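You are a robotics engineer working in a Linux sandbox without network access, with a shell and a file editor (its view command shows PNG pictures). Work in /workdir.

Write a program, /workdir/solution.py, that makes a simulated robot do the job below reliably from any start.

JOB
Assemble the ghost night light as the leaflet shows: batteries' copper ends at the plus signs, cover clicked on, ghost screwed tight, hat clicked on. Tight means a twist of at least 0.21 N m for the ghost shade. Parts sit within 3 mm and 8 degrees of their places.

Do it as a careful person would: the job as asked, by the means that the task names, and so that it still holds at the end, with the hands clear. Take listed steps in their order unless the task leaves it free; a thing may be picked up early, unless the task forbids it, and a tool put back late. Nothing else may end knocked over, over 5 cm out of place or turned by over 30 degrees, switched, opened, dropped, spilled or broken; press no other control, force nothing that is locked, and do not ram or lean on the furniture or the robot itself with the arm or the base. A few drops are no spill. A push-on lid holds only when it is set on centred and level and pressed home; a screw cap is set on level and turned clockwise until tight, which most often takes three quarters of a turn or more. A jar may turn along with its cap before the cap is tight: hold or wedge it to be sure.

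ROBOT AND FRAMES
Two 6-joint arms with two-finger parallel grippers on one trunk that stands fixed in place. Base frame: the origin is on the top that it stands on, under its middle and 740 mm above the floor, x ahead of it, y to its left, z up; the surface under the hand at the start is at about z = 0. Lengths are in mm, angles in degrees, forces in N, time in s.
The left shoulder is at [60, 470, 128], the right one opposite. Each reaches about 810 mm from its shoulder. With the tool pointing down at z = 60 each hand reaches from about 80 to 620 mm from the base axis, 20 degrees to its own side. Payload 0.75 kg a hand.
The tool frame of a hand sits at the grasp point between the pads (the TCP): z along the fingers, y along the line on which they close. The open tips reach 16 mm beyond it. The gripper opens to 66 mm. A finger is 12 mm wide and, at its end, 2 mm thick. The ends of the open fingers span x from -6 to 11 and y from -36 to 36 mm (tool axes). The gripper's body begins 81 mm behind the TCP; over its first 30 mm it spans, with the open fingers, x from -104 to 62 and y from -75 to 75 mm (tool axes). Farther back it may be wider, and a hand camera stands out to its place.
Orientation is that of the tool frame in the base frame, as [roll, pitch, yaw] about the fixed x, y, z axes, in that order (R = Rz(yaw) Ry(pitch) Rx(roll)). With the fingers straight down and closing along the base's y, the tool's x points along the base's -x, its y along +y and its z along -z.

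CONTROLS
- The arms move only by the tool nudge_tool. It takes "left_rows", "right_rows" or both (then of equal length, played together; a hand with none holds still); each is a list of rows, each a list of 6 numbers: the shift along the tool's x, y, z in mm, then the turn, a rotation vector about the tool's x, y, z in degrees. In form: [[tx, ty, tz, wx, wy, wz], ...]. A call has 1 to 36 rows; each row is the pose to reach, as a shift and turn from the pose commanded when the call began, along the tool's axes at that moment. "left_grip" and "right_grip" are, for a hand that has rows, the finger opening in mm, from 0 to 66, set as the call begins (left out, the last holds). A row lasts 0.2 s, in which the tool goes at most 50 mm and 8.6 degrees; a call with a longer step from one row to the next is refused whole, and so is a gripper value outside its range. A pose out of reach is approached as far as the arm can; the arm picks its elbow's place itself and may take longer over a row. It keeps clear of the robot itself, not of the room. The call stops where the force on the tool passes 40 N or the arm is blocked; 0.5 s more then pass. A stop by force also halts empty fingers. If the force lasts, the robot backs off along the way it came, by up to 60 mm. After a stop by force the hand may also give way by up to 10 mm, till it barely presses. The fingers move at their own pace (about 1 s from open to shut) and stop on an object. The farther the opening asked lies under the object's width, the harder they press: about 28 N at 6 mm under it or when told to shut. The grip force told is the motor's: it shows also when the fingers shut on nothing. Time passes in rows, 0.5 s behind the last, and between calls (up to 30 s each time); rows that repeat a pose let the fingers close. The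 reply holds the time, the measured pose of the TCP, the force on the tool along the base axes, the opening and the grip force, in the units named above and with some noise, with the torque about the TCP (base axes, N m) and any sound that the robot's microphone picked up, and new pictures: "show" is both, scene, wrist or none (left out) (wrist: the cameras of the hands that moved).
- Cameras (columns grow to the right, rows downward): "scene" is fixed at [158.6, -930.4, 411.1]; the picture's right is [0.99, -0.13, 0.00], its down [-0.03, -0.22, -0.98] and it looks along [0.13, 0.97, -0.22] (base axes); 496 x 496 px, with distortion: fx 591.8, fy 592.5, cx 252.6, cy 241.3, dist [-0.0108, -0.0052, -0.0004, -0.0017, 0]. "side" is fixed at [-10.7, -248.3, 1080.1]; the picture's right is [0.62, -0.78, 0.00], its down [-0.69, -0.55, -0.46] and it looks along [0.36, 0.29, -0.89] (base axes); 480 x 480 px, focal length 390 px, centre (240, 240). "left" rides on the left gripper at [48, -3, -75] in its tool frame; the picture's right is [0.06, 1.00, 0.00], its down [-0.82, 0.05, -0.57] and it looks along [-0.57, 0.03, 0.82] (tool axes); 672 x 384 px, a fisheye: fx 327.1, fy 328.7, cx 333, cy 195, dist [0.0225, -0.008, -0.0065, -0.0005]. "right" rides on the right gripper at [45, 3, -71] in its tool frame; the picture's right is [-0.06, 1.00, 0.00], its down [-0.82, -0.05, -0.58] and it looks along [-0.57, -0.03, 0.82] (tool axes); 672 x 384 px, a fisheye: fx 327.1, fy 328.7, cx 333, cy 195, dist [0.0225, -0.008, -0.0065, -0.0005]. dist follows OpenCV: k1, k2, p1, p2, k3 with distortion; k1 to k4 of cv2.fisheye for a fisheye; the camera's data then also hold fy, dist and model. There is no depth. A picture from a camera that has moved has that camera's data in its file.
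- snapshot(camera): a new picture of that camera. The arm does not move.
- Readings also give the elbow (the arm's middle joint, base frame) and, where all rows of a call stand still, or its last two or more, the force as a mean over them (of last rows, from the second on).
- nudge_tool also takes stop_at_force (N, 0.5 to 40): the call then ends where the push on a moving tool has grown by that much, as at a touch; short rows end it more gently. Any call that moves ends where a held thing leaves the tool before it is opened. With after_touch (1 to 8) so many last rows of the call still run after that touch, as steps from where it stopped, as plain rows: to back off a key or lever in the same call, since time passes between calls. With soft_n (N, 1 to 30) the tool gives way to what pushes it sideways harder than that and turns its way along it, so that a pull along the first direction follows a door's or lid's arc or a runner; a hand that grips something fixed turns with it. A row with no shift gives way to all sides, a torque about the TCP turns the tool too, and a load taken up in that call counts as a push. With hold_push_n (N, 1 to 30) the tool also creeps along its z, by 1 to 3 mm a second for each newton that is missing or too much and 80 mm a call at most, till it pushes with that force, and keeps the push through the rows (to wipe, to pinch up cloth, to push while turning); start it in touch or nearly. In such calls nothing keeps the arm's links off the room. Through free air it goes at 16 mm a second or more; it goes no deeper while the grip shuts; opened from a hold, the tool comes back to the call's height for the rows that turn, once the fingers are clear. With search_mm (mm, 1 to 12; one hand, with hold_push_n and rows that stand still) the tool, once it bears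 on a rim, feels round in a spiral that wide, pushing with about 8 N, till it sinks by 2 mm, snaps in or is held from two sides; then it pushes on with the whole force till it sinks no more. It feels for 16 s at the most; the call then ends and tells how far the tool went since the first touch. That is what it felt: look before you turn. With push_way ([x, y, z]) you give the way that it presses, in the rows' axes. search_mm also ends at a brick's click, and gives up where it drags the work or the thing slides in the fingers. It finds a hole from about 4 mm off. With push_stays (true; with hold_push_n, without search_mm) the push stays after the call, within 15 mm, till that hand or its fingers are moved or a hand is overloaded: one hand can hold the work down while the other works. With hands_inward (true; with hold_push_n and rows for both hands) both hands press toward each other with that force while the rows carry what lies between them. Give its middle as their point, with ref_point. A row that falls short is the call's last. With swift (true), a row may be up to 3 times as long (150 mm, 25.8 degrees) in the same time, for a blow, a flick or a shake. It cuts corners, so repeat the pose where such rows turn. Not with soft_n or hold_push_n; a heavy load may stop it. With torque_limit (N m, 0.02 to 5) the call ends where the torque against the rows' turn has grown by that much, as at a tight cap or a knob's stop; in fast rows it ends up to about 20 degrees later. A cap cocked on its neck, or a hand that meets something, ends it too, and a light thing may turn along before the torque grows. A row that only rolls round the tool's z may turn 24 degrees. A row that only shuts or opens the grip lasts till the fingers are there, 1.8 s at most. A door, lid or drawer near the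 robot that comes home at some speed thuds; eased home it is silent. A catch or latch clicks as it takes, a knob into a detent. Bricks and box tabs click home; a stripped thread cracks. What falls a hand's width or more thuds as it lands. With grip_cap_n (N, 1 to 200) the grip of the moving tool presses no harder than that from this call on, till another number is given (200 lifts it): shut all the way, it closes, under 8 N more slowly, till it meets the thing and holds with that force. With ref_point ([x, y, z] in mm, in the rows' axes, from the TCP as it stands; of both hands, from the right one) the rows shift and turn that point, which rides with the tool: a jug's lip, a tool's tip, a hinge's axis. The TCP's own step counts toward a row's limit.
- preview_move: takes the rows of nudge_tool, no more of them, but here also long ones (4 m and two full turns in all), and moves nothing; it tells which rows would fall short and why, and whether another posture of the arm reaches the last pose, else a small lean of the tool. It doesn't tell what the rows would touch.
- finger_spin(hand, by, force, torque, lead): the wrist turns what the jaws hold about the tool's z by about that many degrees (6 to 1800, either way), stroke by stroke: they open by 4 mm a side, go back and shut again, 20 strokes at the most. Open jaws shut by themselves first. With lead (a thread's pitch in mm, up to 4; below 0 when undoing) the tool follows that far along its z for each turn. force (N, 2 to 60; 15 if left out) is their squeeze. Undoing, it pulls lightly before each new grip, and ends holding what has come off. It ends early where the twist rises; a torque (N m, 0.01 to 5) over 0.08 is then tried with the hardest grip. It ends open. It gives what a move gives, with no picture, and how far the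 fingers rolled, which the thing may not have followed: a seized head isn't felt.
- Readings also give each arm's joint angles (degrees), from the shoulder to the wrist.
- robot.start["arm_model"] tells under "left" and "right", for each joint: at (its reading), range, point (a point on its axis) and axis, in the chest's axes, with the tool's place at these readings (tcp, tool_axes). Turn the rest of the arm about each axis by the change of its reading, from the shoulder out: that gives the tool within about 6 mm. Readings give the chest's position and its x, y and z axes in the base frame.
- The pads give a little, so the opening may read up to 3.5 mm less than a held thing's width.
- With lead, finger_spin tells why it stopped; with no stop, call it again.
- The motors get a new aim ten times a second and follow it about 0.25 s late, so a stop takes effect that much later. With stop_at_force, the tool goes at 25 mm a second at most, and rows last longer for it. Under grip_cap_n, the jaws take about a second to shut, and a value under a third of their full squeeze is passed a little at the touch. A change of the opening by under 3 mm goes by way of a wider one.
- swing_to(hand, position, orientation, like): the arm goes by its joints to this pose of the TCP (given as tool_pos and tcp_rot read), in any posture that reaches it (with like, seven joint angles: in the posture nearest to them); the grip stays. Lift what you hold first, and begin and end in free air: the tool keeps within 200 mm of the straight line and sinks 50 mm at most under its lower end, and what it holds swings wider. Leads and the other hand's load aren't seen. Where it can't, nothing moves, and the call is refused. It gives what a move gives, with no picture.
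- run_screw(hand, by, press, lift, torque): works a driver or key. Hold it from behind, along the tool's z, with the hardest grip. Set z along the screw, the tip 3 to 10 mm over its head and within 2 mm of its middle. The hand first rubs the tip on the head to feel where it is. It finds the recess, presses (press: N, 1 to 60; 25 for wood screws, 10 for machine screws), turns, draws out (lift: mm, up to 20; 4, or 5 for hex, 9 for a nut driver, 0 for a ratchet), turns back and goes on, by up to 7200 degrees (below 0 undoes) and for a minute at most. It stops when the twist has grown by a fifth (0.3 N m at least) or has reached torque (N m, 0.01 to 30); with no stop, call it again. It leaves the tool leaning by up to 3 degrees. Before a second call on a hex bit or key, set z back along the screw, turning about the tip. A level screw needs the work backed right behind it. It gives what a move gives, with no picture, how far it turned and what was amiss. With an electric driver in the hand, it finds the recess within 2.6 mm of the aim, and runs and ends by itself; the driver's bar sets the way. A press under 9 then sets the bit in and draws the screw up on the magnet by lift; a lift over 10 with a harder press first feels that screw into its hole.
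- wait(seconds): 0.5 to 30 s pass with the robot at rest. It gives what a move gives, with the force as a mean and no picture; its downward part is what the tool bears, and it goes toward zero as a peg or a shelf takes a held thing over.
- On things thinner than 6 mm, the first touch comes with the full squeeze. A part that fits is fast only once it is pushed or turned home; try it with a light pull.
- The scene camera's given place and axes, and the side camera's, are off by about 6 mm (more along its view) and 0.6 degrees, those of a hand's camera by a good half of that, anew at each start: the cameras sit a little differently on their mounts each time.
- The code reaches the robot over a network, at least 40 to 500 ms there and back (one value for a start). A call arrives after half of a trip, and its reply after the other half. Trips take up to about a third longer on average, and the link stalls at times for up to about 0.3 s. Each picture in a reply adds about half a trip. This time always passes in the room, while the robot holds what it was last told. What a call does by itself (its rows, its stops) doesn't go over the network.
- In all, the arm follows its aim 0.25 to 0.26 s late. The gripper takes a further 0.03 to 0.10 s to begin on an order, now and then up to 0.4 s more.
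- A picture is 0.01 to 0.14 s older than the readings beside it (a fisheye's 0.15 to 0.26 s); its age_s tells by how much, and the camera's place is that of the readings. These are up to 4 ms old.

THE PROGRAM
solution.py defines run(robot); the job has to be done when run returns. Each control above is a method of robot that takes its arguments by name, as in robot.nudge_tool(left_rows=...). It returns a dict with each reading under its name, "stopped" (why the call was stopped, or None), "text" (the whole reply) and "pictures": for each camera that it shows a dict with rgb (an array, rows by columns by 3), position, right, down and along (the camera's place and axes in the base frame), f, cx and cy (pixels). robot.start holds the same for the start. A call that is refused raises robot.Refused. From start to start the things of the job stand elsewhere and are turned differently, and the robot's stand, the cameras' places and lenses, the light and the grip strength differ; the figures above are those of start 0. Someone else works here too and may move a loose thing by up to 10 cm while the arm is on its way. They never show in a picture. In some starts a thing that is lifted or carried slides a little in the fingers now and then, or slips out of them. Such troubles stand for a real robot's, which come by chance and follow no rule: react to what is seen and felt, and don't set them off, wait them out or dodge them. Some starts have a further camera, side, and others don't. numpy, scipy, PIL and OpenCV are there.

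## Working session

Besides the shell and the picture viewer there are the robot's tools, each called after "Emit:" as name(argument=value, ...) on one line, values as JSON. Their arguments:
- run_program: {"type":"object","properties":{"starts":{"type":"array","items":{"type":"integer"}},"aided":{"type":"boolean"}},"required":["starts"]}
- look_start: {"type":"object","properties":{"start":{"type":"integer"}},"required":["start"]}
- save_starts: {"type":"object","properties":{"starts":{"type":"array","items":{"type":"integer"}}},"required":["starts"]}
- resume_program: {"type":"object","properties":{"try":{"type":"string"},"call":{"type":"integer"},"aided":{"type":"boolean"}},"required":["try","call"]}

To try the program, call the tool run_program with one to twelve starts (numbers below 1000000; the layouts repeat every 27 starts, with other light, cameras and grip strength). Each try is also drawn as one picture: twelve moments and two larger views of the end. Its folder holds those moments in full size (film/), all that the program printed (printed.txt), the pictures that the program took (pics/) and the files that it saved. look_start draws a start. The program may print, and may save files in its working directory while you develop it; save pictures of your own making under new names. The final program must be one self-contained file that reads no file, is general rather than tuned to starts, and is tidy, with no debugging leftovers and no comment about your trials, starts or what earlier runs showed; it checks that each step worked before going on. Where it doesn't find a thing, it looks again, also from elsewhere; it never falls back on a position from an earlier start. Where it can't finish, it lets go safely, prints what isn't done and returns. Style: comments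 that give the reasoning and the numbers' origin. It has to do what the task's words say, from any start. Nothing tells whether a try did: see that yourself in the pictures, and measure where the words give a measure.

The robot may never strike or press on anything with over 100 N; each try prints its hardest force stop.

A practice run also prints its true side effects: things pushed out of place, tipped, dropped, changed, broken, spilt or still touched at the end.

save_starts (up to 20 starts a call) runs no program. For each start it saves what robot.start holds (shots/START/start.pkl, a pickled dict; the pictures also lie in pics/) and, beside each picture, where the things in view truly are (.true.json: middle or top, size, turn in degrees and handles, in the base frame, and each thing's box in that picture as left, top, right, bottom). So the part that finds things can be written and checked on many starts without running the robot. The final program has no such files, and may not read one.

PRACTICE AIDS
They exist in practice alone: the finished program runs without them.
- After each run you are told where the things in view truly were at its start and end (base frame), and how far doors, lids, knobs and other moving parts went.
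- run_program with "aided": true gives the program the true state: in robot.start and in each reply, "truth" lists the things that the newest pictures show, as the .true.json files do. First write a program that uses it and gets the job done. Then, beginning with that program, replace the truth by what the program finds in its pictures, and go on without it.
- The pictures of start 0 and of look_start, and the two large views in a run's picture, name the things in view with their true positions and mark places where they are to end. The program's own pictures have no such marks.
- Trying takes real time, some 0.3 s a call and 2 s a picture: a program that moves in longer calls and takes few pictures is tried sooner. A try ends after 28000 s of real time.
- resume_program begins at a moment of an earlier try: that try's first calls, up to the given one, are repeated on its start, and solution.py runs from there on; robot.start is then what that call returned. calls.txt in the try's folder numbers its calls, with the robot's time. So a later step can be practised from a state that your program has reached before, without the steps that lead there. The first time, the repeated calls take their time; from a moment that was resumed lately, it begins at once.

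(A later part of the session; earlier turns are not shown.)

```bash
cd /workdir && cat src/25_models* src/30_picture* src/40_kin*
```

```text
# The kit's sizes, in mm, measured in the hand camera's pictures.
BASE_TOP = 30.0
BED_X, SIGN_Y = 15.0, 37.6
BATTERY_RADIUS = 7.2
# Heights of the parts' origins in place. The ghost rests on the neck's thread, then runs down it.
BATTERY_SEAT, COVER_SEAT, GHOST_LOOSE, GHOST_SEAT = 16.5, 26.0, 42.0, 34.0
HAT_ON_GHOST = 89.0
THREAD_PITCH = 4.0

FRAME = Layer(slab(57, 57, 0, 12.3), "wood", 72)


def base_shape(plus_ends=None):
    """The open base in its wooden frame. The beds run along y; plus_ends gives, for the
    bed at -x and the one at +x, the sign of y at the plus sign."""
    layers = [FRAME,
              Layer(slab(44, 44, 12, BASE_TOP, chamfer=6.1), "purple", 80, lambda p, eye: p[:, 2] > 14),
              Layer(slab(37.9, 31, BASE_TOP), "hollow", 56, far_wall_shows)]
    for x, end in zip((-BED_X, BED_X), plus_ends or ()):
        layers += [Layer(slab(1.4, 4.2, 30.6, at=(x, -end * SIGN_Y)), "mark", 10),
                   Layer(slab(1.4, 4.2, 30.6, at=(x, end * SIGN_Y)), "orange", 10),
                   Layer(slab(4.2, 1.4, 30.6, at=(x, end * SIGN_Y)), "orange", 10)]
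    return Shape(*layers)


# What a finger can meet on the open base: its frame, its four walls, and each bed's contacts and clips.
BASE_SOLIDS = ([FRAME.points] + [slab(3, 44, BASE_TOP, at=(x, 0)) for x in (-41, 41)]
               + [slab(44, 6.5, BASE_TOP, at=(0, y)) for y in (-37.5, 37.5)]
               + [slab(5, 2.5, 22, at=place) for place in product((-BED_X, BED_X), (-29, 29))]
               + [slab(1.2, 3, 18, at=place) for place in product((-24, -6, 6, 24), (-17, 17))])


def far_wall_shows(points, eye):
    """The hollow is surely darker than the rim only where its wall faces the camera."""
    outward = np.trunc(points[:, :2] / (37.8, 30.9))
    return ((points[:, :2] - eye[:2]) * outward).sum(1) > 0.08 * eye[2]


class FingerEdges:
    """The straight edges of the fingers' silhouettes, in the tool's axes; y counts
    outward from a pad. Triangulated from pictures at several openings."""

    LINES = [((-25.8, 6.77, -50.6), (-1.4, -0.1, 15.2), 24), ((-1.4, -0.1, 15.2), (7.7, -0.2, 14.9), 5),
             ((7.56, 1.61, 17.4), (18.32, 24.14, -35.6), 20)]
    middle = np.zeros(3)

    def __init__(self, opening):
        self.opening = opening

    def outline(self, eye):
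        points, ways = [], []
        for side in (-1, 1):
            for start, end, count in self.LINES:
                start, end = (np.add(point, Y * self.opening / 2) * (1, side, 1) for point in (start, end))
                points.append(np.linspace(start, end, count + 4)[2:-2])
                ways.append(np.tile(unit(start - end) * side, (count, 1)))
        points = np.vstack(points)
        return points, np.vstack(ways), np.full(len(points), COLOURS.index("dark"))


BLADE = np.array([(-1.4, 0, 15.2), (7.7, 0, 15.2), (7.7, 2, 16), (18.3, 24, -35.6), (19.5, 5, -38.5),
                  (-25.8, 6.8, -50.6), (-30, 8, -63), (22, 8, -65), (20, 30, -61)])
KNUCKLE = np.array([(x, y, z) for x, z in ((18.5, -35.5), (23.5, -41.5), (27, -47.5), (26, -54), (20, -70), (0, -68))
                    for y in (7, 27.5)])


def finger_shapes(opening):
    return [Shape(Layer((part + Y * opening / 2) * (1, side, 1), "dark", 0))
            for part in (BLADE, KNUCKLE) for side in (-1, 1)]


def battery_piece(start, end):
    # The colour fades into the gloss a little short of the true rim.
    return carry(turn(Y * 90), lathe((BATTERY_RADIUS - 0.35, start), (BATTERY_RADIUS - 0.35, end)))


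def near_side(points, eye):
    return unit(points[:, :2]) @ unit(eye[:2]) > 0.45


# A battery lies along its x, the copper end toward +x. The other parts stand on their origin.
BATTERY_SHAPE = Shape(
    Layer(battery_piece(-25, 7.9), "green", 56), Layer(battery_piece(7.9, 23.5), "orange", 32),
    side_by_side=True)
COVER_SHAPE = Shape(
    Layer(slab(44, 44, 4, 8, chamfer=6.1), "dark", 90),
    Layer(lathe((20, 8), (20, 22)), "dark", 0),
    Layer(ring(9.6, 22.4), "green", 30))
CLOSED_SHAPE = Shape(
    FRAME, Layer(slab(44, 44, 12, BASE_TOP, chamfer=6.1), "purple", 0),
    *(Layer(layer.points + Z * COVER_SEAT, layer.colour, layer.count) for layer in COVER_SHAPE.layers))
HAT_SHAPE = Shape(
    Layer(lathe((25.9, 0), (25.9, 2.6)), "dark", 60),
    Layer(lathe((14.7, 2.6), (14.7, 9)), "orange", 30, near_side),
    Layer(lathe((13.2, 9), (0.6, 46.3)), "dark", 40))
# The ghost's hem has nine flutes.
HEM = ring(30.9, 0, 72) * (1 + 0.05 * np.cos(np.arange(72) * np.pi / 4))[:, None]
DOME = lathe((27.6, 30), (26.8, 50), (25, 66), (23.7, 73.9), (22, 77.6), (19.9, 81), (17.2, 84.1), (14.2, 86.8), (7.5, 90.5))
KNOB = Layer(lathe((5, 89.7), (5, 95), (4, 96.5)), "white", 16, lambda p, eye: p[:, 2] > 0)
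GHOST_SHAPE = Shape(Layer(HEM, "white", None, near_side), Layer(DOME, "white", 80, lambda p, eye: p[:, 2] > 31), KNOB)
GHOST_SIDE_SHAPE = Shape(KNOB, Layer(np.vstack([ring(31.5, 0), DOME]), "white", 100))


# ------------------------------------------------------------------ pictures

class Fit:
    """A shape's pose in the camera's axes. `weight` is the inverse covariance of a step
    in the shape's own axes, `match` the share of its outline in sight that lies on an
    edge, `seen` the share in sight."""

    def __init__(self, pose, weight, match, seen):
        self.pose, self.weight, self.match, self.seen = pose, weight, match, seen


class Picture:
    """One picture of a hand's fisheye camera."""

    def __init__(self, data):
        self.focal = np.array([data["f"], data.get("fy", data["f"])])
        self.centre = np.array([data["cx"], data["cy"]]) + 0.4
        self.bend = np.asarray(data["dist"], float)
        self.rgb = cv2.GaussianBlur(np.asarray(data["rgb"], np.float32), (0, 0), 0.6)
        # The added grey keeps the grain in deep shade from passing for edges.
        self.log = np.log(self.rgb + 20)
        self.height, self.width = self.log.shape[:2]
        rows, columns = np.indices((self.height, self.width))
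        # The lens leaves the corners black from about 1.1 focal lengths out.
        self.hidden = np.hypot(columns - self.centre[0], rows - self.centre[1]) > 1.08 * self.focal[0]
        self.pose = None
        self._slopes, self._masks = {}, {}

    def _stretch(self, angle):
        return np.polyval(np.r_[self.bend[::-1], 1], angle ** 2)

    def pixels(self, points):
        off_axis = np.hypot(points[..., 0], points[..., 1]) + 1e-9
        angle = np.minimum(np.arctan2(off_axis, points[..., 2]), 1.45)
        return points[..., :2] * (angle * self._stretch(angle) / off_axis)[..., None] * self.focal + self.centre

    def rays(self, pixels):
        flat = (np.asarray(pixels, float) - self.centre) / self.focal
        angle = radius = norm(flat, axis=-1, keepdims=True) + 1e-12
        for _ in range(5):
            angle = radius / self._stretch(angle)
        return np.concatenate([flat * np.sin(angle) / radius, np.cos(angle)], -1)

    def ground(self, pixels, height):
        """Where the rays of these pixels meet the level at that height."""
        rays = self.rays(pixels) @ self.pose[:3, :3].T
        return self.pose[:3, 3] + rays * (height - self.pose[2, 3]) / np.minimum(rays[..., 2:], -1e-3)

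    def pixels_of(self, places):
        return self.pixels(carry(inv(self.pose), places))

    def value_at(self, image, pixels):
        column, row = np.moveaxis(np.rint(pixels).astype(int), -1, 0)
        return image[row.clip(0, self.height - 1), column.clip(0, self.width - 1)]

    def in_sight(self, pixels):
        inside = ((pixels > 2) & (pixels < (self.width - 3, self.height - 3))).all(-1)
        return inside & ~self.value_at(self.hidden, pixels)

    def paint(self, shape, pose):
        """For each pixel the number of the shape's colour there, else -1."""
        canvas = np.full((self.height, self.width), -1, np.int16)
        for layer, rim in shape.rims(inv(pose)[:3, 3])[0]:
            # Straight sides are curved in a fisheye, so they are drawn in pieces.
            pieces = np.linspace(rim, np.roll(rim, -1, 0), 8, endpoint=False, axis=1).reshape(-1, 3)
            cv2.fillPoly(canvas, [np.rint(self.pixels(carry(pose, pieces))).astype(np.int32)],
                         COLOURS.index(layer.colour))
        return canvas

    def hide(self, shape, pose, margin=4):
        covered = (self.paint(shape, pose) >= 0).astype(np.uint8)
        self.hidden = self.hidden | (cv2.dilate(covered, np.ones((2 * margin + 1,) * 2, np.uint8)) > 0)

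    def mask(self, colour):
        """Pixels that may be of that colour. The bounds lie between the parts' hues and
        those of the blue mat, the wood and the grey table, with room for a colour cast."""
        if not self._masks:
            red, green, blue = np.moveaxis(cv2.GaussianBlur(self.rgb, (0, 0), 0.7) + 4, -1, 0)
            light = np.percentile(green[~self.hidden], 75)
            self._masks = {
                "green": (green > 1.3 * red) & (green > 1.15 * blue),
                "orange": (red > 1.45 * green) & (green > 1.1 * blue),
                "wood": (red > 1.12 * green) & (red > 1.55 * blue),
                "purple": (blue > 1.25 * green) & (red > 1.05 * green),
                "dark": (green < 0.55 * light) & (red < 1.6 * green) & (green < 1.3 * red) & (blue < 1.4 * green),
                "white": (green > 0.22 * light) & (red > 0.93 * green) & (red < 1.25 * green)
                & (blue > 0.8 * green) & (blue < 1.15 * green),
            }
        return self._masks.get(colour)

    def blobs(self, colour, least=6):
        """Middles and areas, in pixels, of the patches of a colour."""
        _, _, stats, middles = cv2.connectedComponentsWithStats((self.mask(colour) & ~self.hidden).astype(np.uint8))
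        return [(middle, area) for middle, area in zip(middles[1:], stats[1:, cv2.CC_STAT_AREA]) if area >= least]

    def colour_match(self, shape, pose):
        """The least share, over the shape's colours, of pixels that have the colour they should."""
        canvas = self.paint(shape, pose)
        shares = []
        for colour in {layer.colour for layer in shape.layers}:
            area = cv2.erode((canvas == COLOURS.index(colour)).astype(np.uint8), np.ones((3, 3), np.uint8)) > 0
            area &= ~self.hidden
            if area.sum() >= 8 and self.mask(colour) is not None:
                shares.append(self.mask(colour)[area].mean())
        return min(shares, default=0.0)

    def _trace(self, shape, pose):
        points, ways, colours = shape.outline(inv(pose)[:3, 3])
        pixels = self.pixels(carry(pose, points))
        along = unit(self.pixels(carry(pose, points + 0.1 * ways)) - pixels)
        return points, pixels, np.c_[along[:, 1], -along[:, 0]], colours

    def _slope(self, colour):
        if colour not in self._slopes:
            mix = cv2.GaussianBlur(self.log @ np.float32(CONTRASTS[COLOURS[colour]]), (0, 0), 1.2)
            # Taking off a wider blur leaves sharp edges and drops soft shadows.
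            mix -= 0.8 * cv2.GaussianBlur(mix, (0, 0), 5)
            slope = (cv2.Sobel(mix, -1, 1, 0) + 1j * cv2.Sobel(mix, -1, 0, 1)) / 8
            slope[self.hidden] = slope[[0, -1]] = slope[:, [0, -1]] = 0
            self._slopes[colour] = slope
        return self._slopes[colour]

    def slide(self, shape, pose, reach):
        """Slide the outline over the picture by up to `reach` pixels. Gives the best
        score (0 to 1) and the pose that goes with it."""
        _, pixels, inward, colours = self._trace(shape, pose)
        span = np.arange(-(reach // 2), reach // 2 + 1) * 2
        offsets = np.stack(np.meshgrid(span, span), -1).reshape(-1, 2)
        score = np.zeros(len(offsets))
        for colour in set(colours):
            mine = colours == colour
            slope = self.value_at(self._slope(colour), pixels[mine, None] + offsets)
            slope = slope * (inward[mine] @ (1, -1j)).astype(np.complex64)[:, None]
            across, full = (abs(slope.real), 0.012) if colour == EITHER_WAY else (slope.real, 0.035)
            score += np.clip((across - 1.5 * abs(slope.imag)) / full, 0, 1).sum(0)
        # Of equal scores, the nearest wins.
        best = np.argmax(score * (1 - 0.001 * norm(offsets, axis=1)))
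        middle = carry(pose, shape.middle)
        ray = self.rays(self.pixels(middle) + offsets[best])
        return score[best] / max(len(pixels), 1), shift(ray * norm(middle) - middle) @ pose

    def _edges(self, pixels, inward, colours, reach):
        """For each outline point, how far inward its edge lies and whether there is one."""
        steps = np.arange(-reach - 1.5, reach + 1.6, 0.5)
        profile = 0
        for aside in (-1.3, 0, 1.3):
            at = pixels[:, None] + steps[:, None] * inward[:, None] + aside * (inward[:, ::-1] * (-1, 1))[:, None]
            profile += cv2.remap(self.log, at.astype(np.float32), None, cv2.INTER_CUBIC,
                                 borderMode=cv2.BORDER_REPLICATE) / 3
        rise, steps = profile[:, 4:] - profile[:, :-4], steps[2:-2]
        strength = np.einsum("nsc,nc->ns", rise, np.array(list(CONTRASTS.values()))[colours])
        either = colours == EITHER_WAY
        strength[either] = norm(rise[either], axis=2)
        before, here, after = strength[:, :-2], strength[:, 1:-1], strength[:, 2:]
        peaks = np.where((here >= before) & (here > after) & (here > 0.05), here, 0)
        best = np.arange(len(pixels)), np.argmax(peaks * np.exp(-(steps[1:-1] / reach) ** 2), 1)
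        between = (before - after)[best] / (2 * (before - 2 * here + after)[best] - 1e-9)
        return steps[1:-1][best[1]] + 0.5 * between.clip(-1, 1), peaks[best] > 0

    def fit(self, shape, expected, spread, start=None, reaches=(8, 6, 4, 3, 2, 2), within=np.eye(4)):
        """Pull the shape's outline onto the picture's edges. The pose is known beforehand as
        `expected`, give or take the step `spread` of a frame in which the shape has the pose `within`."""
        pose = expected if start is None else start
        to_frame = np.kron(np.eye(2), within[:3, :3])
        to_frame[:3, 3:] = np.cross(within[:3, 3], within[:3, :3].T).T * DEG
        prior = to_frame.T @ np.diag(np.asarray(spread, float) ** -2) @ to_frame
        for reach in reaches:
            points, pixels, inward, colours = self._trace(shape, pose)
            visible = self.in_sight(pixels)
            if visible.sum() < 8:
                return Fit(pose, np.zeros((6, 6)), 0.0, 0.0)
            distance, found = self._edges(pixels, inward, colours, reach)
            edges = pixels + distance[:, None] * inward
            points, inward, edges = (column[found & visible] for column in (points, inward, edges))
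            for _ in range(4):
                pixels = self.pixels(carry(pose, points))
                miss = ((edges - pixels) * inward).sum(1)
                by_shift = np.stack([((self.pixels(carry(pose, points + 0.01 * axis)) - pixels) * inward).sum(1)
                                     for axis in (X, Y, Z)], 1) / 0.01
                rates = np.c_[by_shift, np.cross(points, by_shift) * DEG]
                # Cauchy weights; an edge counts as good to 0.7 px, as neighbours err alike.
                trust = 2 / (1 + (miss / (reach / 4)) ** 2)
                weight = rates.T @ (rates * trust[:, None])
                pull = rates.T @ (trust * miss) - prior @ to_step(inv(expected) @ pose)
                pose = pose @ from_step(np.linalg.solve(weight + prior, pull))
        return Fit(pose, weight, (abs(miss) < 1.2).sum() / visible.sum(), visible.mean())


# ---------------------------------------------------------------- kinematics
# The links' lengths and the shoulder joint's zero are those of robot.start["arm_model"].

UPPER_ARM, FOREARM, HAND, SHOULDER_ZERO = 306.0, 300.0, 200.0, 11.23
SHOULDER = np.array([60.0, 470.0, 128.0])
JOINT_LOW = np.array([-175, -104, 2, -175, -105, -175])
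JOINT_HIGH = np.array([175, 70, 178, 175, 126, 175])


def tool_pose(place, heading, lean=0.0):
    """Fingers down at a place, the camera looking toward `heading`; a lean above 0
    points the fingers that way too."""
    return shift(place) @ turn(Z * heading) @ turn(Y * (180 - lean))


def upper_arm_angle(wrist):
    """From the vertical, in radians, for the wrist's place from the shoulder."""
    reach = norm(wrist)
    return np.arccos(wrist[2] / reach) - np.arccos((UPPER_ARM**2 + reach**2 - FOREARM**2) / (2 * UPPER_ARM * reach))


def joints_for(pose):
    """The left arm's six angles for a pose of its tool, or None out of reach."""
    wrist = carry(pose, -HAND * Z) - SHOULDER
    reach = norm(wrist)
    if not 100 < reach < UPPER_ARM + FOREARM:
        return None
    upper = upper_arm_angle(wrist)
    elbow = np.arccos((reach**2 - UPPER_ARM**2 - FOREARM**2) / (2 * UPPER_ARM * FOREARM))
    rest = inv(turn(Z * bearing(wrist)) @ turn(Y * (upper + elbow) / DEG)) @ pose
    return np.array([-bearing(wrist), upper / DEG - SHOULDER_ZERO, elbow / DEG + SHOULDER_ZERO,
                     -bearing(rest[:, 2]), tilt_of(rest), -bearing(rest[2, :2] * (-1, 1))])


def reachable(pose):
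    """Within the joints' ranges, and clear of the stretched elbow and the straight
    wrist, where the arm steers badly."""
    joints = joints_for(pose)
    return (joints is not None and (joints > JOINT_LOW + 7).all() and (joints < JOINT_HIGH - 7).all()
            and joints[2] > 34 and joints[4] > 15 and abs(joints[3]) < 80)


def within_reach(pose, slack=0.0, ahead=0.0):
    """The pose, leaned about the point `ahead` of its TCP and rolled as far as the arm needs: a row out
    of reach would shift the pose from which the next rows count. The wrist gets 597 mm from the shoulder.
    A wall runs 130 mm left of that: the hand is 110 mm in radius, and the elbow, which swings back
    when the wrist is near, meets it 42 mm left of the shoulder."""
    outward = np.cross(Z, unit((pose[:3, 3] - SHOULDER) * (1, 1, 0)))
    pose = pose @ shift(0, 0, ahead)
    for _ in range(200):
        wrist, body = carry(pose, np.outer((HAND + ahead, 140 + ahead), -Z)) - SHOULDER
        if norm(wrist) > 585 + slack:
            axis = -outward
        elif UPPER_ARM * np.sin(upper_arm_angle(wrist)) * min(unit(wrist[:2])[1], 0) > 20 + slack:
            axis = outward
        elif body[1] > 5 + slack:
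            axis = X
        else:
            break
        pose = moved(pose, np.r_[0, 0, 0, axis / 2])
    pose = pose @ shift(0, 0, -ahead)
    joints = joints_for(pose)
    return pose if joints is None else pose @ turn(Z * (joints[5] - np.clip(joints[5], -173, 173)))


class Calibration:
    """Where the tool truly is for a reading. Each link of the chain may be a little off
    (joint zeros, the foot's place and tilt, lengths); every sight of the night light's
    base, which stays where it is, tells more about by how much."""

    # Index of the step's entry (0-2 shifts, 3-5 turns), nominal value, joint, its sign, spread.
    CHAIN = [(0, SHOULDER[0], 0, 0, 3.0), (1, SHOULDER[1], 0, 0, 3.0), (2, SHOULDER[2], 0, 0, 3.0),
             (3, 0, 0, 0, 0.4), (4, 0, 0, 0, 0.4), (5, 0, 0, -1, 0.7),
             (4, SHOULDER_ZERO, 1, 1, 0.6), (2, UPPER_ARM, 0, 0, 1.5),
             (4, -SHOULDER_ZERO, 2, 1, 0.6), (2, FOREARM, 0, 0, 1.5),
             (5, 0, 3, -1, 2.5), (4, 0, 4, 1, 2.5), (5, 0, 5, -1, 2.5), (2, HAND, 0, 0, 1.0),
             (0, 0, 0, 0, 0.6), (1, 0, 0, 0, 0.6), (3, 0, 0, 0, 0.2), (4, 0, 0, 0, 0.2)]
    SPREAD = np.array([link[4] for link in CHAIN] + [50, 50, 20])
    # What such a chain leaves unexplained, in mm and degrees.
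    LEFT_OVER = np.diag(np.square([0.5, 0.5, 0.5, 0.15, 0.15, 0.15]))

    def __init__(self):
        self.errors = np.zeros(len(self.SPREAD))
        self.sights = []
        self.first_base = None

    @property
    def base(self):
        x, y, yaw = self.errors[-3:]
        return self.first_base @ shift(x, y, 0) @ turn(Z * yaw)

    def _frames(self, joints):
        frames = [np.eye(4)]
        for (entry, value, joint, sign, _), error in zip(self.CHAIN, self.errors):
            frames.append(frames[-1] @ from_step(np.eye(6)[entry] * (value + sign * joints[joint] + error)))
        return frames[1:]

    def true(self, reading):
        joints = joints_for(reading)
        return reading if joints is None else self._frames(joints)[-1]

    def reading(self, true):
        guess = true
        for _ in range(3):
            guess = guess @ inv(self.true(guess)) @ true
        return guess

    def learn(self, reading, base_in_tool, weight):
        joints = joints_for(reading)
        if joints is None:
            return
        if self.first_base is None:
            self.first_base = level(self.true(reading) @ base_in_tool, 0)
        self.sights.append((joints, base_in_tool, inv(inv(weight + 1e-6 * np.eye(6)) + self.LEFT_OVER)))
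        for _ in range(3 if len(self.sights) < 8 else 1):
            normal = np.diag(self.SPREAD ** -2.0)
            pull = -normal @ self.errors
            to_base = inv(self.base)
            for joints, seen, weight in self.sights:
                frames = to_base @ np.array(self._frames(joints))
                miss = to_step(frames[-1] @ seen)
                rates = np.zeros((6, len(self.errors)))
                for i, (frame, (entry, *_)) in enumerate(zip(frames, self.CHAIN)):
                    axis = frame[:3, entry % 3]
                    rates[:, i] = np.r_[axis, 0, 0, 0] if entry < 3 else np.r_[np.cross(frame[:3, 3], axis) * DEG, axis]
                rates[(0, 1, 5), (-3, -2, -1)] = -1
                # Once there are enough sights, one that disagrees with the rest counts less.
                if len(self.sights) > 4:
                    weight = weight / np.sqrt(1 + miss @ weight @ miss / 20)
                normal += rates.T @ weight @ rates
                pull -= rates.T @ weight @ miss
            self.errors += np.linalg.solve(normal, pull)


def level(pose, height):
    """The upright pose at that height with the same place and yaw."""
    return shift(pose[:2, 3], height) @ turn(Z * bearing(pose[:, 0]))
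```

```bash
cd /workdir && cat src/50_hand* src/60_parts*
```

```text
# ------------------------------------------------------------------ the hand

TIP = 16.0
WIDE_OPEN = 66.0
# An aim may lie this much nearer to the arm's limits than the pose that it is to bring about.
SLACK = 9.0


def read_pose(reply, side):
    pose = shift(reply[side + "_tool_pos"])
    pose[:3, :3] = Rotation.from_euler("xyz", reply[side + "_tcp_rot"], degrees=True).as_matrix()
    return pose


def camera_pose(data):
    pose = shift(data["position"])
    pose[:3, :3] = Rotation.from_matrix(np.c_[data["right"], data["down"], data["along"]]).as_matrix()
    return pose


def between(start, end, pace, angle=7.5):
    """Poses from start to end, `pace` mm and `angle` degrees apart at most (a row may turn 8.6).
    The tool rolls the long way round where the last joint's stop is in the short one."""
    relative = inv(start) @ end
    spin = np.arctan2(relative[1, 0] - relative[0, 1], relative[0, 0] + relative[1, 1]) / DEG
    ends = joints_for(start), joints_for(end)
    if all(joints is not None for joints in ends):
        roll = (ends[1] - ends[0]) @ (1, 0, 0, -0.5, 0, -1)
        spin = roll + wrapped(spin - roll)
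    swing = to_step(relative @ turn(Z * -spin))
    count = int(max(norm(swing[:3]) / pace, np.hypot(norm(swing[3:]), spin) / angle)) + 1
    return [start @ from_step(swing * part) @ turn(Z * spin * part) for part in np.arange(1, count + 1) / count]


class Stopped(Exception):
    """The robot broke off a move: it met something, or lost what it held."""


class Hand:
    """The left hand with its camera. Its methods take true poses. Rows count from the
    pose last commanded, which no reply tells, so it is kept here as `aim`."""

    def __init__(self, robot):
        self.robot = robot
        self.calibration = Calibration()
        self.snapped = self.popped = False
        self.knocks = 0
        self.take(robot.start)
        self.aim = self.reading
        self.given_mount = inv(self.reading) @ camera_pose(robot.start["pictures"]["left"])
        self.mount = self.given_mount
        self.mount_errors = []

    def take(self, reply):
        self.reply = reply
        self.reading = read_pose(reply, "left")
        self.opening = reply["left_grip_width"]
        # On the way down, the joints' friction shows as 5 N of push.
        self.push = reply["left_ft_force"][2] - 5
        return self.listen(reply)

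    def listen(self, reply):
        """Parts go in with a snap and come out with a pop."""
        heard = reply.get("heard") or ""
        self.popped |= "pop" in heard
        self.snapped = (self.snapped or "snap" in heard) and "pop" not in heard
        return reply

    @property
    def pose(self):
        return self.calibration.true(self.reading)

    @property
    def eye(self):
        return carry(self.pose, self.mount[:3, 3])

    @property
    def lag(self):
        """How far the tool stays above its aim."""
        return self.reading[2, 3] - self.aim[2, 3]

    def look(self, at_fingers=False):
        """A picture with its true pose. The camera sits some mm off its given place on the
        hand; the fingers' edges, while nothing is near them, tell where."""
        data = self.listen(self.robot.snapshot(camera="left"))["pictures"]["left"]
        self.reading = camera_pose(data) @ inv(self.given_mount)
        picture = Picture(data)
        if at_fingers:
            edges, expected = FingerEdges(self.opening), inv(self.given_mount)
            fit = picture.fit(edges, expected, (4, 4, 4, 0.2, 0.2, 0.2), picture.slide(edges, expected, 40)[1],
                              (20, 14, 10, 6, 4, 2, 2))
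            if fit.match > 0.6:
                self.mount_errors.append(gap(inv(fit.pose), self.given_mount))
                self.mount = moved(self.given_mount, np.median(self.mount_errors, 0))
        picture.reading, picture.pose = self.reading, self.pose @ self.mount
        for shape in finger_shapes(self.opening):
            picture.hide(shape, inv(self.mount))
        return picture

    def send(self, aims, grip=None, **options):
        """Command these poses, a row each."""
        if grip is not None:
            options["left_grip"] = float(np.clip(grip, 0, WIDE_OPEN))
        for start in range(0, len(aims), 36):
            part = aims[start:start + 36]
            rows = [to_step(inv(self.aim) @ aim).tolist() for aim in part]
            if self.take(self.robot.nudge_tool(left_rows=rows, **options))["stopped"]:
                self.aim = self.reading
                self.knocks += "force" in self.reply["stopped"] or "blocked" in self.reply["stopped"]
                raise Stopped(self.reply["stopped"])
            self.aim = part[-1]
            options.pop("left_grip", None)

    def travel(self, *poses, pace=35.0, **options):
        """Pass through poses. Two rows at rest at the end let the arm catch up."""
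        aims = [self.aim]
        for pose in poses:
            for aim in between(aims[-1], self.calibration.reading(within_reach(pose)), pace):
                aims += between(aims[-1], within_reach(aim, SLACK), pace + 1, 8.4)
        self.send(aims[1:] + aims[-1:] * 2, **options)

    def nudge(self, step, pace=8.0, **options):
        """Move the aim by a step along the base's axes, so that the joints' lag carries over."""
        aims = between(self.aim, within_reach(moved(self.aim, np.asarray(step, float)), SLACK), pace)
        self.send(aims + aims[-1:], **options)

    def approach(self, goal, **options):
        self.nudge(gap(goal, self.pose), **options)

    def miss(self, goal, point):
        return gap(goal @ shift(point), self.pose @ shift(point))

    def swing(self, offset, point):
        """The step that turns the hand about its wrist so that a point of the tool moves by offset."""
        arm = self.aim[:3, 2] * HAND
        angle = np.cross(arm, offset) / (HAND * (HAND + point[2]))
        return np.r_[np.cross(angle, arm), angle / DEG]

    def steering(self, goal, point):
        """The step that brings a point of the tool plumb over where goal has it. The big joints stick
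        and then jump by 1 to 2 mm, so the last bit is made by swinging the hand about its wrist."""
        miss = self.miss(goal, point) * (1, 1, 0, 1, 1, 1)
        if norm(miss[:2]) > 3 or norm(miss[3:5]) > 2.5:
            return gap(goal, self.pose) * (1, 1, 0, 1, 1, 1)
        return self.swing(miss[:3], point) + miss * (0, 0, 0, 0, 0, 1)

    def align(self, goal, within, sink=False):
        """Get the fingertips plumb over their goal and, with `sink`, down to its height or onto
        what they meet first. In free air the push reads 4 N at most."""
        for _ in range(6 if sink else 4):
            if self.push > 6:
                self.ease_off()
                sink = False
            miss = self.miss(goal, Z * 10)
            drop = miss[2] if sink and miss[2] < -1.2 else 0
            if norm(miss[:2]) < within and abs(miss[5]) < 2 and not drop:
                return
            self.nudge(self.steering(goal, Z * 10) + (0, 0, 0.8 * drop, 0, 0, 0))

    def back_out(self, start, height):
        """Rise plumb from start. On turning back the joints break loose one by one, which would
        drag the fingers 4 mm sideways, and the light base with them: so the first bit is steered."""
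        for _ in range(8):
            if self.pose[2, 3] < start[2, 3] + min(height, 9):
                self.nudge(self.steering(start, Z * 10) + (0, 0, min(height, 4), 0, 0, 0))
        if height > 9:
            self.nudge((0, 0, start[2, 3] + height - self.pose[2, 3], 0, 0, 0), pace=10)

    def press(self, push):
        """Go down in small steps till the tool bears `push` N or something snaps in. True if it snapped."""
        self.snapped = False
        for _ in range(12):
            if self.push < push and not self.snapped:
                self.nudge((0, 0, -2, 0, 0, 0))
        return self.snapped

    def ease_off(self, pull=7.0):
        """Take the push off, and a little more: else the fingertips drag what they bear on as
        they open. The joints give 1 mm for 2 N."""
        self.nudge((0, 0, max(self.push + pull, 0) / 2, 0, 0, 0))

    def stir(self, goal, point):
        """Swing a point of the tool over where goal has it, and round that in a spiral."""
        middle = self.miss(goal, point)[:3] * (1, 1, 0)
        offsets = [carry(turn(Z * 45 * row), X * 3.5 * np.sin(row * np.pi / 24)) for row in range(25)]
        self.send([moved(self.aim, self.swing(middle + offset, point)) for offset in offsets])

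    def roll(self, angle, pace, lead=0.0, **options):
        """Turn about the tool's z, clockwise as seen from above, going in by `lead` mm a turn."""
        angles = np.r_[np.linspace(0, angle, int(np.ceil(abs(angle) / pace)) + 1)[1:], angle]
        self.send([self.aim @ shift(0, 0, lead * part / 360) @ turn(Z * part) for part in angles], **options)

    def grip(self, opening, force=200):
        """Set the fingers; they take up to 1.4 s."""
        self.send([self.aim] * 5, grip=opening, grip_cap_n=force)
        return self.opening


def park_right_arm(robot):
    """The job takes one hand; the other goes to its own side if it stands over the work."""
    start = read_pose(robot.start, "right")
    if start[1, 3] > -300:
        poses = between(start, tool_pose((320, -420, 240), 0), 45)
        robot.nudge_tool(right_rows=[to_step(inv(start) @ pose).tolist() for pose in poses[:36]])


# ----------------------------------------------------------------- the parts

class Kind:
    """A kind of thing. `seed` is the colour by which it is first spotted, with that patch's
    area in mm2; `yaws` are the turns to try, within the shape's symmetry; `rest` is the height of
    its origin on the table; `spread` how far a true pose may be from a good guess."""

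    def __init__(self, name, shape, seed, yaws, rest, spread, grip_height=0.0, widths=(), openings=()):
        self.name, self.shape, self.seed, self.rest, self.spread = name, shape, seed, rest, spread
        self.lies = [raised(turn(Z * yaw), rest) for yaw in yaws]
        self.grip_height, self.widths, self.openings = grip_height, widths, openings
        self.top = shape.points[:, 2].max()
        self.fallen = None

    def may_fall(self, lies, spread, shape=None, spins=(0,)):
        """How it may lie after a fall: each lie is a tilt, the height of its lowest point and the number of ways to try."""
        self.fallen = Kind(self.name, shape or self.shape, self.seed, (), self.rest, (10, 10, 10, *spread))
        for (tilt, height, ways), spin in product(lies, spins):
            lie = turn(Y * tilt) @ turn(Z * spin)
            lie = raised(lie, height - lowest(lie, self.shape.points))
            self.fallen.lies += [turn(Z * 360 * way / ways) @ lie for way in range(ways)]


# The grip heights put the fingertips 5 mm under a battery's axis, 2 mm over the cover's plate
# and the hat's brim, and on the ghost's straight wall. Widths are as the gripper reads them.
BASE = Kind("base", base_shape(), ("purple", 7000), range(0, 180, 10), 0, (15, 15, 15, 4, 4, 8))
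BATTERY = Kind("battery", BATTERY_SHAPE, ("green", 450), range(0, 360, 15), BATTERY_RADIUS, (8, 8, 1.5, 0.01, 3, 10),
               11, (11, 15), (32, 23, 19))
COVER = Kind("cover", COVER_SHAPE, ("green", 260), range(0, 90, 9), 0, (8, 8, 3, 2, 2, 10), 26, (36, 43), (58,))
GHOST = Kind("ghost", GHOST_SHAPE, None, (0, 13, 27), 0, (8, 8, 1.5, 0.4, 0.4, 10), 64, (46, 56), (66,))
HAT = Kind("hat", HAT_SHAPE, None, (0,), 0, (8, 8, 2, 1, 1, 0.01), 21, (12, 30), (46,))
# On the table, in the frame (12 mm high) or on the base (30 mm), or leaning from one to another.
# On their sides, the ghost is tilted by 96 degrees and the hat by 120.
BATTERY.may_fall([(0, 0, 24), (0, 14, 24), (0, 28, 24)], (0.01, 15, 10))
COVER.may_fall([(0, 0, 1), (0, 27, 1), (15, 0, 8), (35, 0, 15)], (15, 15, 15), spins=range(0, 90, 15))
GHOST.may_fall([(0, 0, 1), (0, 38, 1), (96, 0, 18)], (15, 15, 0.01), GHOST_SIDE_SHAPE)
HAT.may_fall([(0, 0, 1), (0, 34, 1), (0, 125, 1), (45, 5, 8), (115, 0, 12)], (15, 15, 0.01))


def on_bench(place):
    """In front of the robot and within the left arm's stretch."""
    return place[0] > 20 and 120 < norm(place[:2] - SHOULDER[:2]) < 760


def spot(picture, shape, guess, reach, spread, **options):
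    """The shape's true pose if it shows within `reach` pixels of a guess, else None. Things in
    plain sight match by 0.55 or more, an empty place by 0.5 at most."""
    expected = inv(picture.pose) @ guess
    fit = picture.fit(shape, expected, spread, picture.slide(shape, expected, reach)[1], **options)
    return picture.pose @ fit.pose if fit.match > 0.52 and fit.seen > 0.35 else None


def quality(picture, shape, fit):
    """Chance edges reach about 0.3, the things themselves 0.5 to 0.95."""
    if fit.seen < 0.5 or picture.colour_match(shape, fit.pose) < 0.05:
        return 0.0
    return fit.match * picture.slide(shape, fit.pose, 0)[0]


def quality_at(picture, shape, pose):
    expected = inv(picture.pose) @ pose
    start = picture.slide(shape, expected, 10)[1]
    return quality(picture, shape, picture.fit(shape, expected, (2, 2, 2, 0.3, 0.3, 0.3), start, (4, 3, 2, 2)))


def search(picture, kind):
    """The pose of every such thing that the picture seems to show, the surest first."""
    shape, to_camera, eye = kind.shape, inv(picture.pose), picture.pose[:3, 3]

    def laid(lie, point, pixel):
        point = carry(lie, point)
        return shift(picture.ground(pixel, point[2]) - point) @ lie

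    def slid(pose, reach):
        score, found = picture.slide(shape, to_camera @ pose, reach)
        return score, laid(pose, shape.middle, picture.pixels(carry(found, shape.middle)))

    if kind.seed:
        colour, area = kind.seed
        point = next(layer.points.mean(0) for layer in shape.layers if layer.colour == colour)
        pixels = [pixel for pixel, size in picture.blobs(colour)
                  if 0.1 < size * (norm(picture.ground(pixel, point[2]) - eye) / picture.focal[0]) ** 2 / area < 3]
    else:
        point = shape.middle
        pixels = np.mgrid[16:picture.width:40, 12:picture.height:40].reshape(2, -1).T
        pixels = pixels[picture.in_sight(pixels)]
    rough = []
    for pixel in pixels:
        guesses = [laid(lie, point, pixel) for lie in kind.lies]
        if on_bench(guesses[0][:3, 3]) and norm(guesses[0][:3, 3] - eye) < 620:
            rough.append(max((slid(guess, 22) for guess in guesses), key=first))
    found = []
    for _, pose in sorted(rough, key=first, reverse=True)[:6]:
        fit = picture.fit(shape, to_camera @ slid(pose, 6)[1], kind.spread, reaches=(() if kind.fallen else (14, 12, 10, 7)) + (5, 4, 3, 2, 2))
        found.append((quality(picture, shape, fit), picture.pose @ fit.pose))
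    return [pose for score, pose in sorted(found, key=first, reverse=True) if score > 0.38]


def along_sight(pose, eye, height):
    """The pose, moved along the line of sight till its z is `height`."""
    ray = pose[:3, 3] - eye
    return shift(ray * (height - pose[2, 3]) / ray[2]) @ pose


def triangulated_battery(sightings):
    """A battery's pose from pairs of a pose seen and the camera's place. One picture
    tells only the directions to its ends well, as its glossy sides blur its size."""
    ends = []
    for end in (-25 * X, 25 * X):
        rays = unit(np.array([carry(pose, end) - eye for pose, eye in sightings]))
        across = np.eye(3) - rays[:, :, None] * rays[:, None]
        ends.append(np.linalg.solve(across.sum(0), sum(part @ eye for part, (_, eye) in zip(across, sightings))))
    axis = unit(ends[1] - ends[0])
    slope = np.arcsin(axis[2]) / DEG
    # The slope is good to 1.5 degrees: within twice that, it lies level.
    return shift(np.mean(ends, 0)) @ turn(Z * bearing(axis)) @ turn(Y * -slope * (abs(slope) > 3))
```

```bash
cd /workdir && cat src/65_bench* src/68_grasp*
```

```text
# ----------------------------------------------------------------- the bench

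class Trouble(Exception):
    """A step didn't work out, and may be tried again."""


class Stuck(Exception):
    """The job can't be finished."""


# The tallest thing is the ghost on the base (131 mm); with the TCP at this height the fingertips clear it well.
CROSSING_HEIGHT = 190.0
# Place, heading and lean. Between them these views show all that the left arm reaches
# in front of the robot at least twice, and stay short of the leaflets at the back.
LOOKOUTS = [((400, 360, 250), -90, -22), ((390, 150, 230), -90, -12), ((210, 130, 240), -90, -15),
            ((220, 330, 250), -90, -25), ((300, 230, 250), 0, -20), ((320, 230, 230), -180, -10)]
MORE_LOOKOUTS = [((340, 90, 210), -40, -5), ((260, 60, 210), -110, -5), ((240, 200, 210), -170, -5),
                 ((260, 380, 210), -170, -10), ((300, 360, 220), 70, -10), ((370, 330, 210), 15, -5),
                 ((370, 190, 210), -10, -5)]
# Close views of the base from all sides, as offsets from it: they bring out the wrist's errors.
BASE_VIEWS = [((10, 10, 150), -160, -10), ((0, 0, 155), -90, -20), ((0, 0, 170), 0, -20), ((-25, -25, 150), 40, 0)]


def apart(pose, other):
    return norm(pose[:3, 3] - other[:3, 3])


class Bench:
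    """What is known of the things on the table, and the looking that it takes."""

    def __init__(self, hand):
        self.hand = hand
        self.shape = BASE.shape
        self.play = np.eye(4)
        self.loose = []
        self.homes = []
        self.fitted = []
        self.plus_ends = None

    @property
    def base(self):
        """The base as last seen: it has about 1 mm of play in its frame."""
        return self.hand.calibration.base @ self.play

    @property
    def parts(self):
        return self.loose + [(kind, self.base @ seat) for kind, seat in self.fitted]

    def cross_to(self, goal, **options):
        """Up, across and down."""
        ends = [raised(pose, CROSSING_HEIGHT - pose[2, 3]) for pose in (self.hand.pose, goal) if pose[2, 3] < CROSSING_HEIGHT]
        self.hand.travel(*ends, goal, **options)

    def carry_to(self, goal, load):
        """Take a part, whose points in the tool's axes are `load`, slowly and no higher than
        what stands along the way calls for: should it slip, it doesn't fall far."""
        hand, obstacles = self.hand, self.obstacles()
        poses = [hand.pose] + [within_reach(pose) for pose in between(hand.pose, raised(goal, hand.pose[2, 3] - goal[2, 3]), 18)]
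        heights = []
        for pose in poses:
            points = carry(pose, np.vstack([load, finger_points(hand.opening), BODY]))
            under = np.max([top * (depth_inside(outline, points[:, :2]) > -15) for outline, top in obstacles], 0)
            # The arm sags by up to 15 mm under its aim.
            heights.append(pose[2, 3] + (under - points[:, 2]).max() + 28)
        # Rise a step early and sink a step late, with no dips on the way.
        heights = np.r_[0, heights, goal[2, 3]]
        heights = np.minimum(np.maximum.accumulate(heights)[2:], np.maximum.accumulate(heights[::-1])[:1:-1])
        hand.travel(*(raised(pose, height - pose[2, 3]) for pose, height in zip(poses, heights)), goal, pace=22)

    def view(self, place, heading, lean, **options):
        try:
            self.cross_to(tool_pose(place, heading, lean), grip=WIDE_OPEN)
        except Stopped:
            pass
        return self.hand.look(**options)

    def sight_base(self, picture):
        """Find the base in a picture and learn the arm's errors from it. True if it shows."""
        hand, calibration = self.hand, self.hand.calibration
        for kind, seat in self.fitted:
            if kind in (GHOST, HAT):
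                picture.hide(kind.shape, inv(picture.pose) @ self.base @ seat)
        if len(calibration.sights) < 6:
            guesses = search(picture, BASE)[:1]
        else:
            guesses = [calibration.base]
        for guess in guesses:
            if calibration.sights:
                if apart(guess, calibration.base) > 70:
                    continue
                guess = guess @ turn(Z * 180 * (guess[:, 0] @ calibration.base[:, 0] < 0))
            start = picture.slide(self.shape, inv(picture.pose) @ guess, 16)[1]
            fit = picture.fit(self.shape, start, (10, 10, 10, 3, 3, 3))
            if fit.match > 0.7 and fit.seen > 0.3:
                calibration.learn(picture.reading, hand.mount @ fit.pose, fit.weight)
                picture.pose = calibration.true(picture.reading) @ hand.mount
                body = picture.fit(Shape(*self.shape.layers[1:]), inv(picture.pose) @ calibration.base,
                                   (2, 2, 0.3, 0.05, 0.05, 1), fit.pose, (3, 2, 2))
                self.play = level(inv(calibration.base) @ picture.pose @ body.pose, 0)
                return True
        return False

    def survey(self):
        """Find the base, calibrate the arm on it, read its signs and note where the parts lie."""
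        hand, calibration = self.hand, self.hand.calibration
        pictures = []
        for count, lookout in enumerate(LOOKOUTS + MORE_LOOKOUTS):
            if count < len(LOOKOUTS) or len(calibration.sights) < 3:
                pictures.append(self.view(*lookout, at_fingers=True))
                self.sight_base(pictures[-1])
        if len(calibration.sights) < 2:
            raise Stuck("the night light's base isn't to be seen")
        for offset, heading, lean in BASE_VIEWS:
            hand.travel(tool_pose(self.base[:3, 3] + offset, heading, lean))
            pictures.append(hand.look())
            self.sight_base(pictures[-1])
        for picture in pictures:
            picture.pose = calibration.true(picture.reading) @ hand.mount
        self.plus_ends = [self.plus_end(x, pictures[-len(BASE_VIEWS):]) for x in (-BED_X, BED_X)]
        self.shape = base_shape(self.plus_ends)
        for kind, count in ((BATTERY, 2), (COVER, 1), (GHOST, 1), (HAT, 1)):
            self.loose += [(kind, pose) for pose in self.agreed([kind], pictures, count)]
        self.homes = list(self.loose)

    def plus_end(self, x, pictures):
        """The sign of y at a bed's plus sign, which is orange where the other end is not."""
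        votes = 0.0
        for picture in pictures:
            pixels = picture.pixels_of(carry(self.base, [[(x + arm, end * SIGN_Y, BASE_TOP + 0.6) for arm in (-2.5, 0, 2.5)]
                                                         for end in (-1, 1)]))
            if picture.in_sight(pixels).all():
                votes += (picture.value_at(picture.log, pixels) @ CONTRASTS["orange"]).mean(1) @ (-1, 1)
        if abs(votes) < 0.15:
            raise Stuck("the plus signs can't be read")
        return np.sign(votes)

    def is_new(self, kind, pose, eye):
        """It rests on the table or on the base, and isn't another part that is already known."""
        known = [place for other, place in self.parts if other.name == kind.name]
        return ((abs(lowest(pose, kind.shape.points)) < 12 or norm((pose - self.base)[:2, 3]) < 90)
                and all(apart(along_sight(pose, eye, place[2, 3]), place) > 9 for place in known))

    def agreed(self, kinds, pictures, count=1):
        """Loose things that one picture shows and another one bears out. The drawings on the leaflet
        look like the parts, but don't lie on the table, so two views disagree about them."""
        seen, candidates, found = [], [], []
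        for picture in pictures:
            for kind, pose, scores in candidates:
                scores.append(quality_at(picture, kind.shape, pose))
            candidates += [(kind, pose, [0] + [quality_at(other, kind.shape, pose) for other in seen])
                           for kind in kinds for pose in search(picture, kind) if self.is_new(kind, pose, picture.pose[:3, 3])]
            seen.append(picture)
            found = []
            # A fallen thing is fitted with more freedom, which adds about 0.08 to any quality.
            for score, pose in sorted(((max(scores) - 0.08 * (not kind.fallen), pose) for kind, pose, scores in candidates), key=first, reverse=True):
                if score > 0.38 and all(apart(pose, other) > 11 for _, other in found):
                    found.append((score, pose))
            if sum(score > 0.5 for score, _ in found) >= count:
                break
        return [pose for _, pose in found[:count]]

    def locate(self, kind, near=None):
        """Look for a part anew: first round where it went missing, then everywhere."""
        views = MORE_LOOKOUTS + LOOKOUTS
        if near is not None:
            def how_far(view):
                place, heading, lean = view
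                return norm(carry(shift(place) @ turn(Z * heading), X * (110 + 4 * lean))[:2] - near[:2, 3])
            views = sorted(views, key=how_far)
        for _ in range(2):
            for pose in self.agreed([kind, kind.fallen], (self.view(*view) for view in views)):
                return pose
        raise Stuck(f"no loose {kind.name} is to be seen")

    def claim(self, kind, near=None):
        """The pose of the next part to fetch; `near` is where the last try lost it."""
        for i, (other, _) in enumerate(self.loose):
            if other is kind and near is None:
                return self.loose.pop(i)[1]
        return self.locate(kind, near)

    def obstacles(self):
        """Each piece of what stands about, as its outline on the table and its height."""
        pieces = [carry(self.base, solid) for solid in BASE_SOLIDS]
        pieces += [carry(pose, layer.points) for kind, pose in self.parts for layer in kind.shape.layers]
        return [(cv2.convexHull(np.float32(piece[:, :2]))[:, 0], piece[:, 2].max()) for piece in pieces]


# -------------------------------------------------------------------- grasps

# The table, with room for the arm's sag, and the camera mast on the robot's origin, as outline and height.
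FIXTURES = [(ring(2000, 0, 4)[:, :2], 8), (ring(55, 0, 12)[:, :2], 1000)]
# Points on the underside of the gripper's body and of its camera, in the tool's axes.
BODY = np.array([(x, y, -81) for x in (-104, -75, -45, -20, 20, 62) for y in (-75, -50, -25, 0, 25, 50, 75)
                 if abs(x) + abs(y) < 131] + [(x, y, -62) for x in (35, 52, 70) for y in (-22, 0, 22)], float)


def finger_points(opening):
    edges = np.linspace(BLADE[[0, 1, 2, 2]], BLADE[[5, 4, 3, 8]], 8).reshape(-1, 3)
    return np.vstack([(np.vstack([edges, KNUCKLE]) + Y * opening / 2) * (1, side, 1) for side in (-1, 1)])


def grasp_at(kind, pose, heading, lean, along=0):
    """The tool's pose for gripping a part; a battery is gripped across, `along` mm from its middle."""
    if kind is BATTERY:
        heading += wrapped(bearing(pose[:, 0]) - heading, 180)
        pose = pose @ shift(X * along)
    if not lean:
        # A single picture tells height to about 2 mm: less than that over the table means on it.
        pose = level(pose, pose[2, 3] if pose[2, 3] > kind.rest + 2 else kind.rest)
    grasp = within_reach(tool_pose(carry(pose, Z * kind.grip_height), heading, lean))
    return grasp @ shift(0, 0, min(lowest(grasp, BLADE) - 3, 0)) if lean else grasp


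def crowding(points, margin, obstacles):
    room = min(np.maximum(-depth_inside(outline, points[:, :2]), points[:, 2] - top).min() for outline, top in obstacles)
    # The leaflets stand just behind the parts and lean back by 1 in 2: stick out little that way.
    return 40 * max(1 - room / margin, 0) ** 2 + 0.5 * max((points @ (1, 0, -0.5)).max() - 430, 0)


def grasp_cost(kind, grasp, opening, obstacles):
    if not reachable(grasp):
        return np.inf
    # The fingers are placed to about 2 mm; the body, farther from what is aimed by, less well.
    cost = crowding(carry(grasp, finger_points(opening)), 7, obstacles) + crowding(carry(grasp, BODY), 22, obstacles + FIXTURES)
    # Slanting jaws would tip an upright part; a battery only rolls between them.
    slant = np.mean([abs(np.arcsin(within_reach(raised(grasp, height))[2, 1])) for height in (0, 50)]) / DEG
    return cost + slant * (0.3 if kind is BATTERY else 6) + 0.03 * abs(joints_for(grasp)[5]) - 0.2 * opening


def choose_grasp(kind, pose, obstacles):
    """The opening and the way (as grasp_at takes it) that leave most room round the hand. A part that leans
    or lies is taken with level jaws, as nearly from its top as may be; a battery as near its middle."""
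    tilt = 0 if kind is BATTERY or tilt_of(pose) < 6 else min(tilt_of(pose), 45)
    if kind is BATTERY:
        ways = [(bearing(pose[:, 0]) + half, 0, along) for half in (0, 180) for along in range(-18, 19, 6)]
    elif tilt:
        ways = [(bearing(-side * pose[:, 2]), side * tilt * share, 0)
                for side in (-1, 1) for share in (1, 0.8, 0.6, 0.4, 0.2, -0.1, -0.4, -0.7, -1)]
    else:
        ways = [(bearing(pose[:3, 3] - SHOULDER) + angle, 0, 0) for angle in range(-160, 161, 10)]
    choices = []
    for way in ways:
        grasp = grasp_at(kind, pose, *way)
        awkward = tilt_of(inv(grasp) @ pose @ turn(X * 180)) if tilt else abs(way[2])
        choices += [(grasp_cost(kind, grasp, opening, obstacles) + awkward, opening, way) for opening in kind.openings]
    cost, opening, way = min(choices)
    if cost == np.inf:
        raise Trouble(f"the {kind.name} lies out of reach")
    return opening, way


def choose_rest(kind, held, places, obstacles):
    """The tool's pose that stands a part on the table at the roomiest of these places, as upright as
    the hand's room allows: the ghost drops upright by itself from a tilt of 35 degrees, the hat from 65."""
    load = carry(held, kind.shape.points)
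    needed = 0 if kind is BATTERY else np.arctan2(-held[0, 2], -held[2, 2]) / DEG
    leans = {np.clip(needed, -most, most) for most in range(30, 80, 10)}
    if abs(needed) > 110:
        # No lean will do: lay it on its side, to be taken from a better way.
        leans = [needed - np.copysign(96, needed)]
    poses = [within_reach(tool_pose((*place[:2], kind.grip_height), heading, lean))
             for place, heading, lean in product(places, range(0, 360, 20), leans)]
    return min((raised(pose, -lowest(pose, load)) for pose in poses), key=lambda pose: 0.5 * tilt_of(pose @ held)
               + grasp_cost(kind, pose, kind.openings[-1], obstacles) + crowding(carry(pose, load), 25, obstacles))


def centred(kind, held):
    """A part's pose in the hand once the jaws have squared it and pushed it to their middle."""
    axis = held[:3, 0 if kind is BATTERY else 2]
    return moved(held, np.r_[0, -held[1, 3], 0, np.cross(axis, unit(axis * (1, 0, 1))) / DEG])
```

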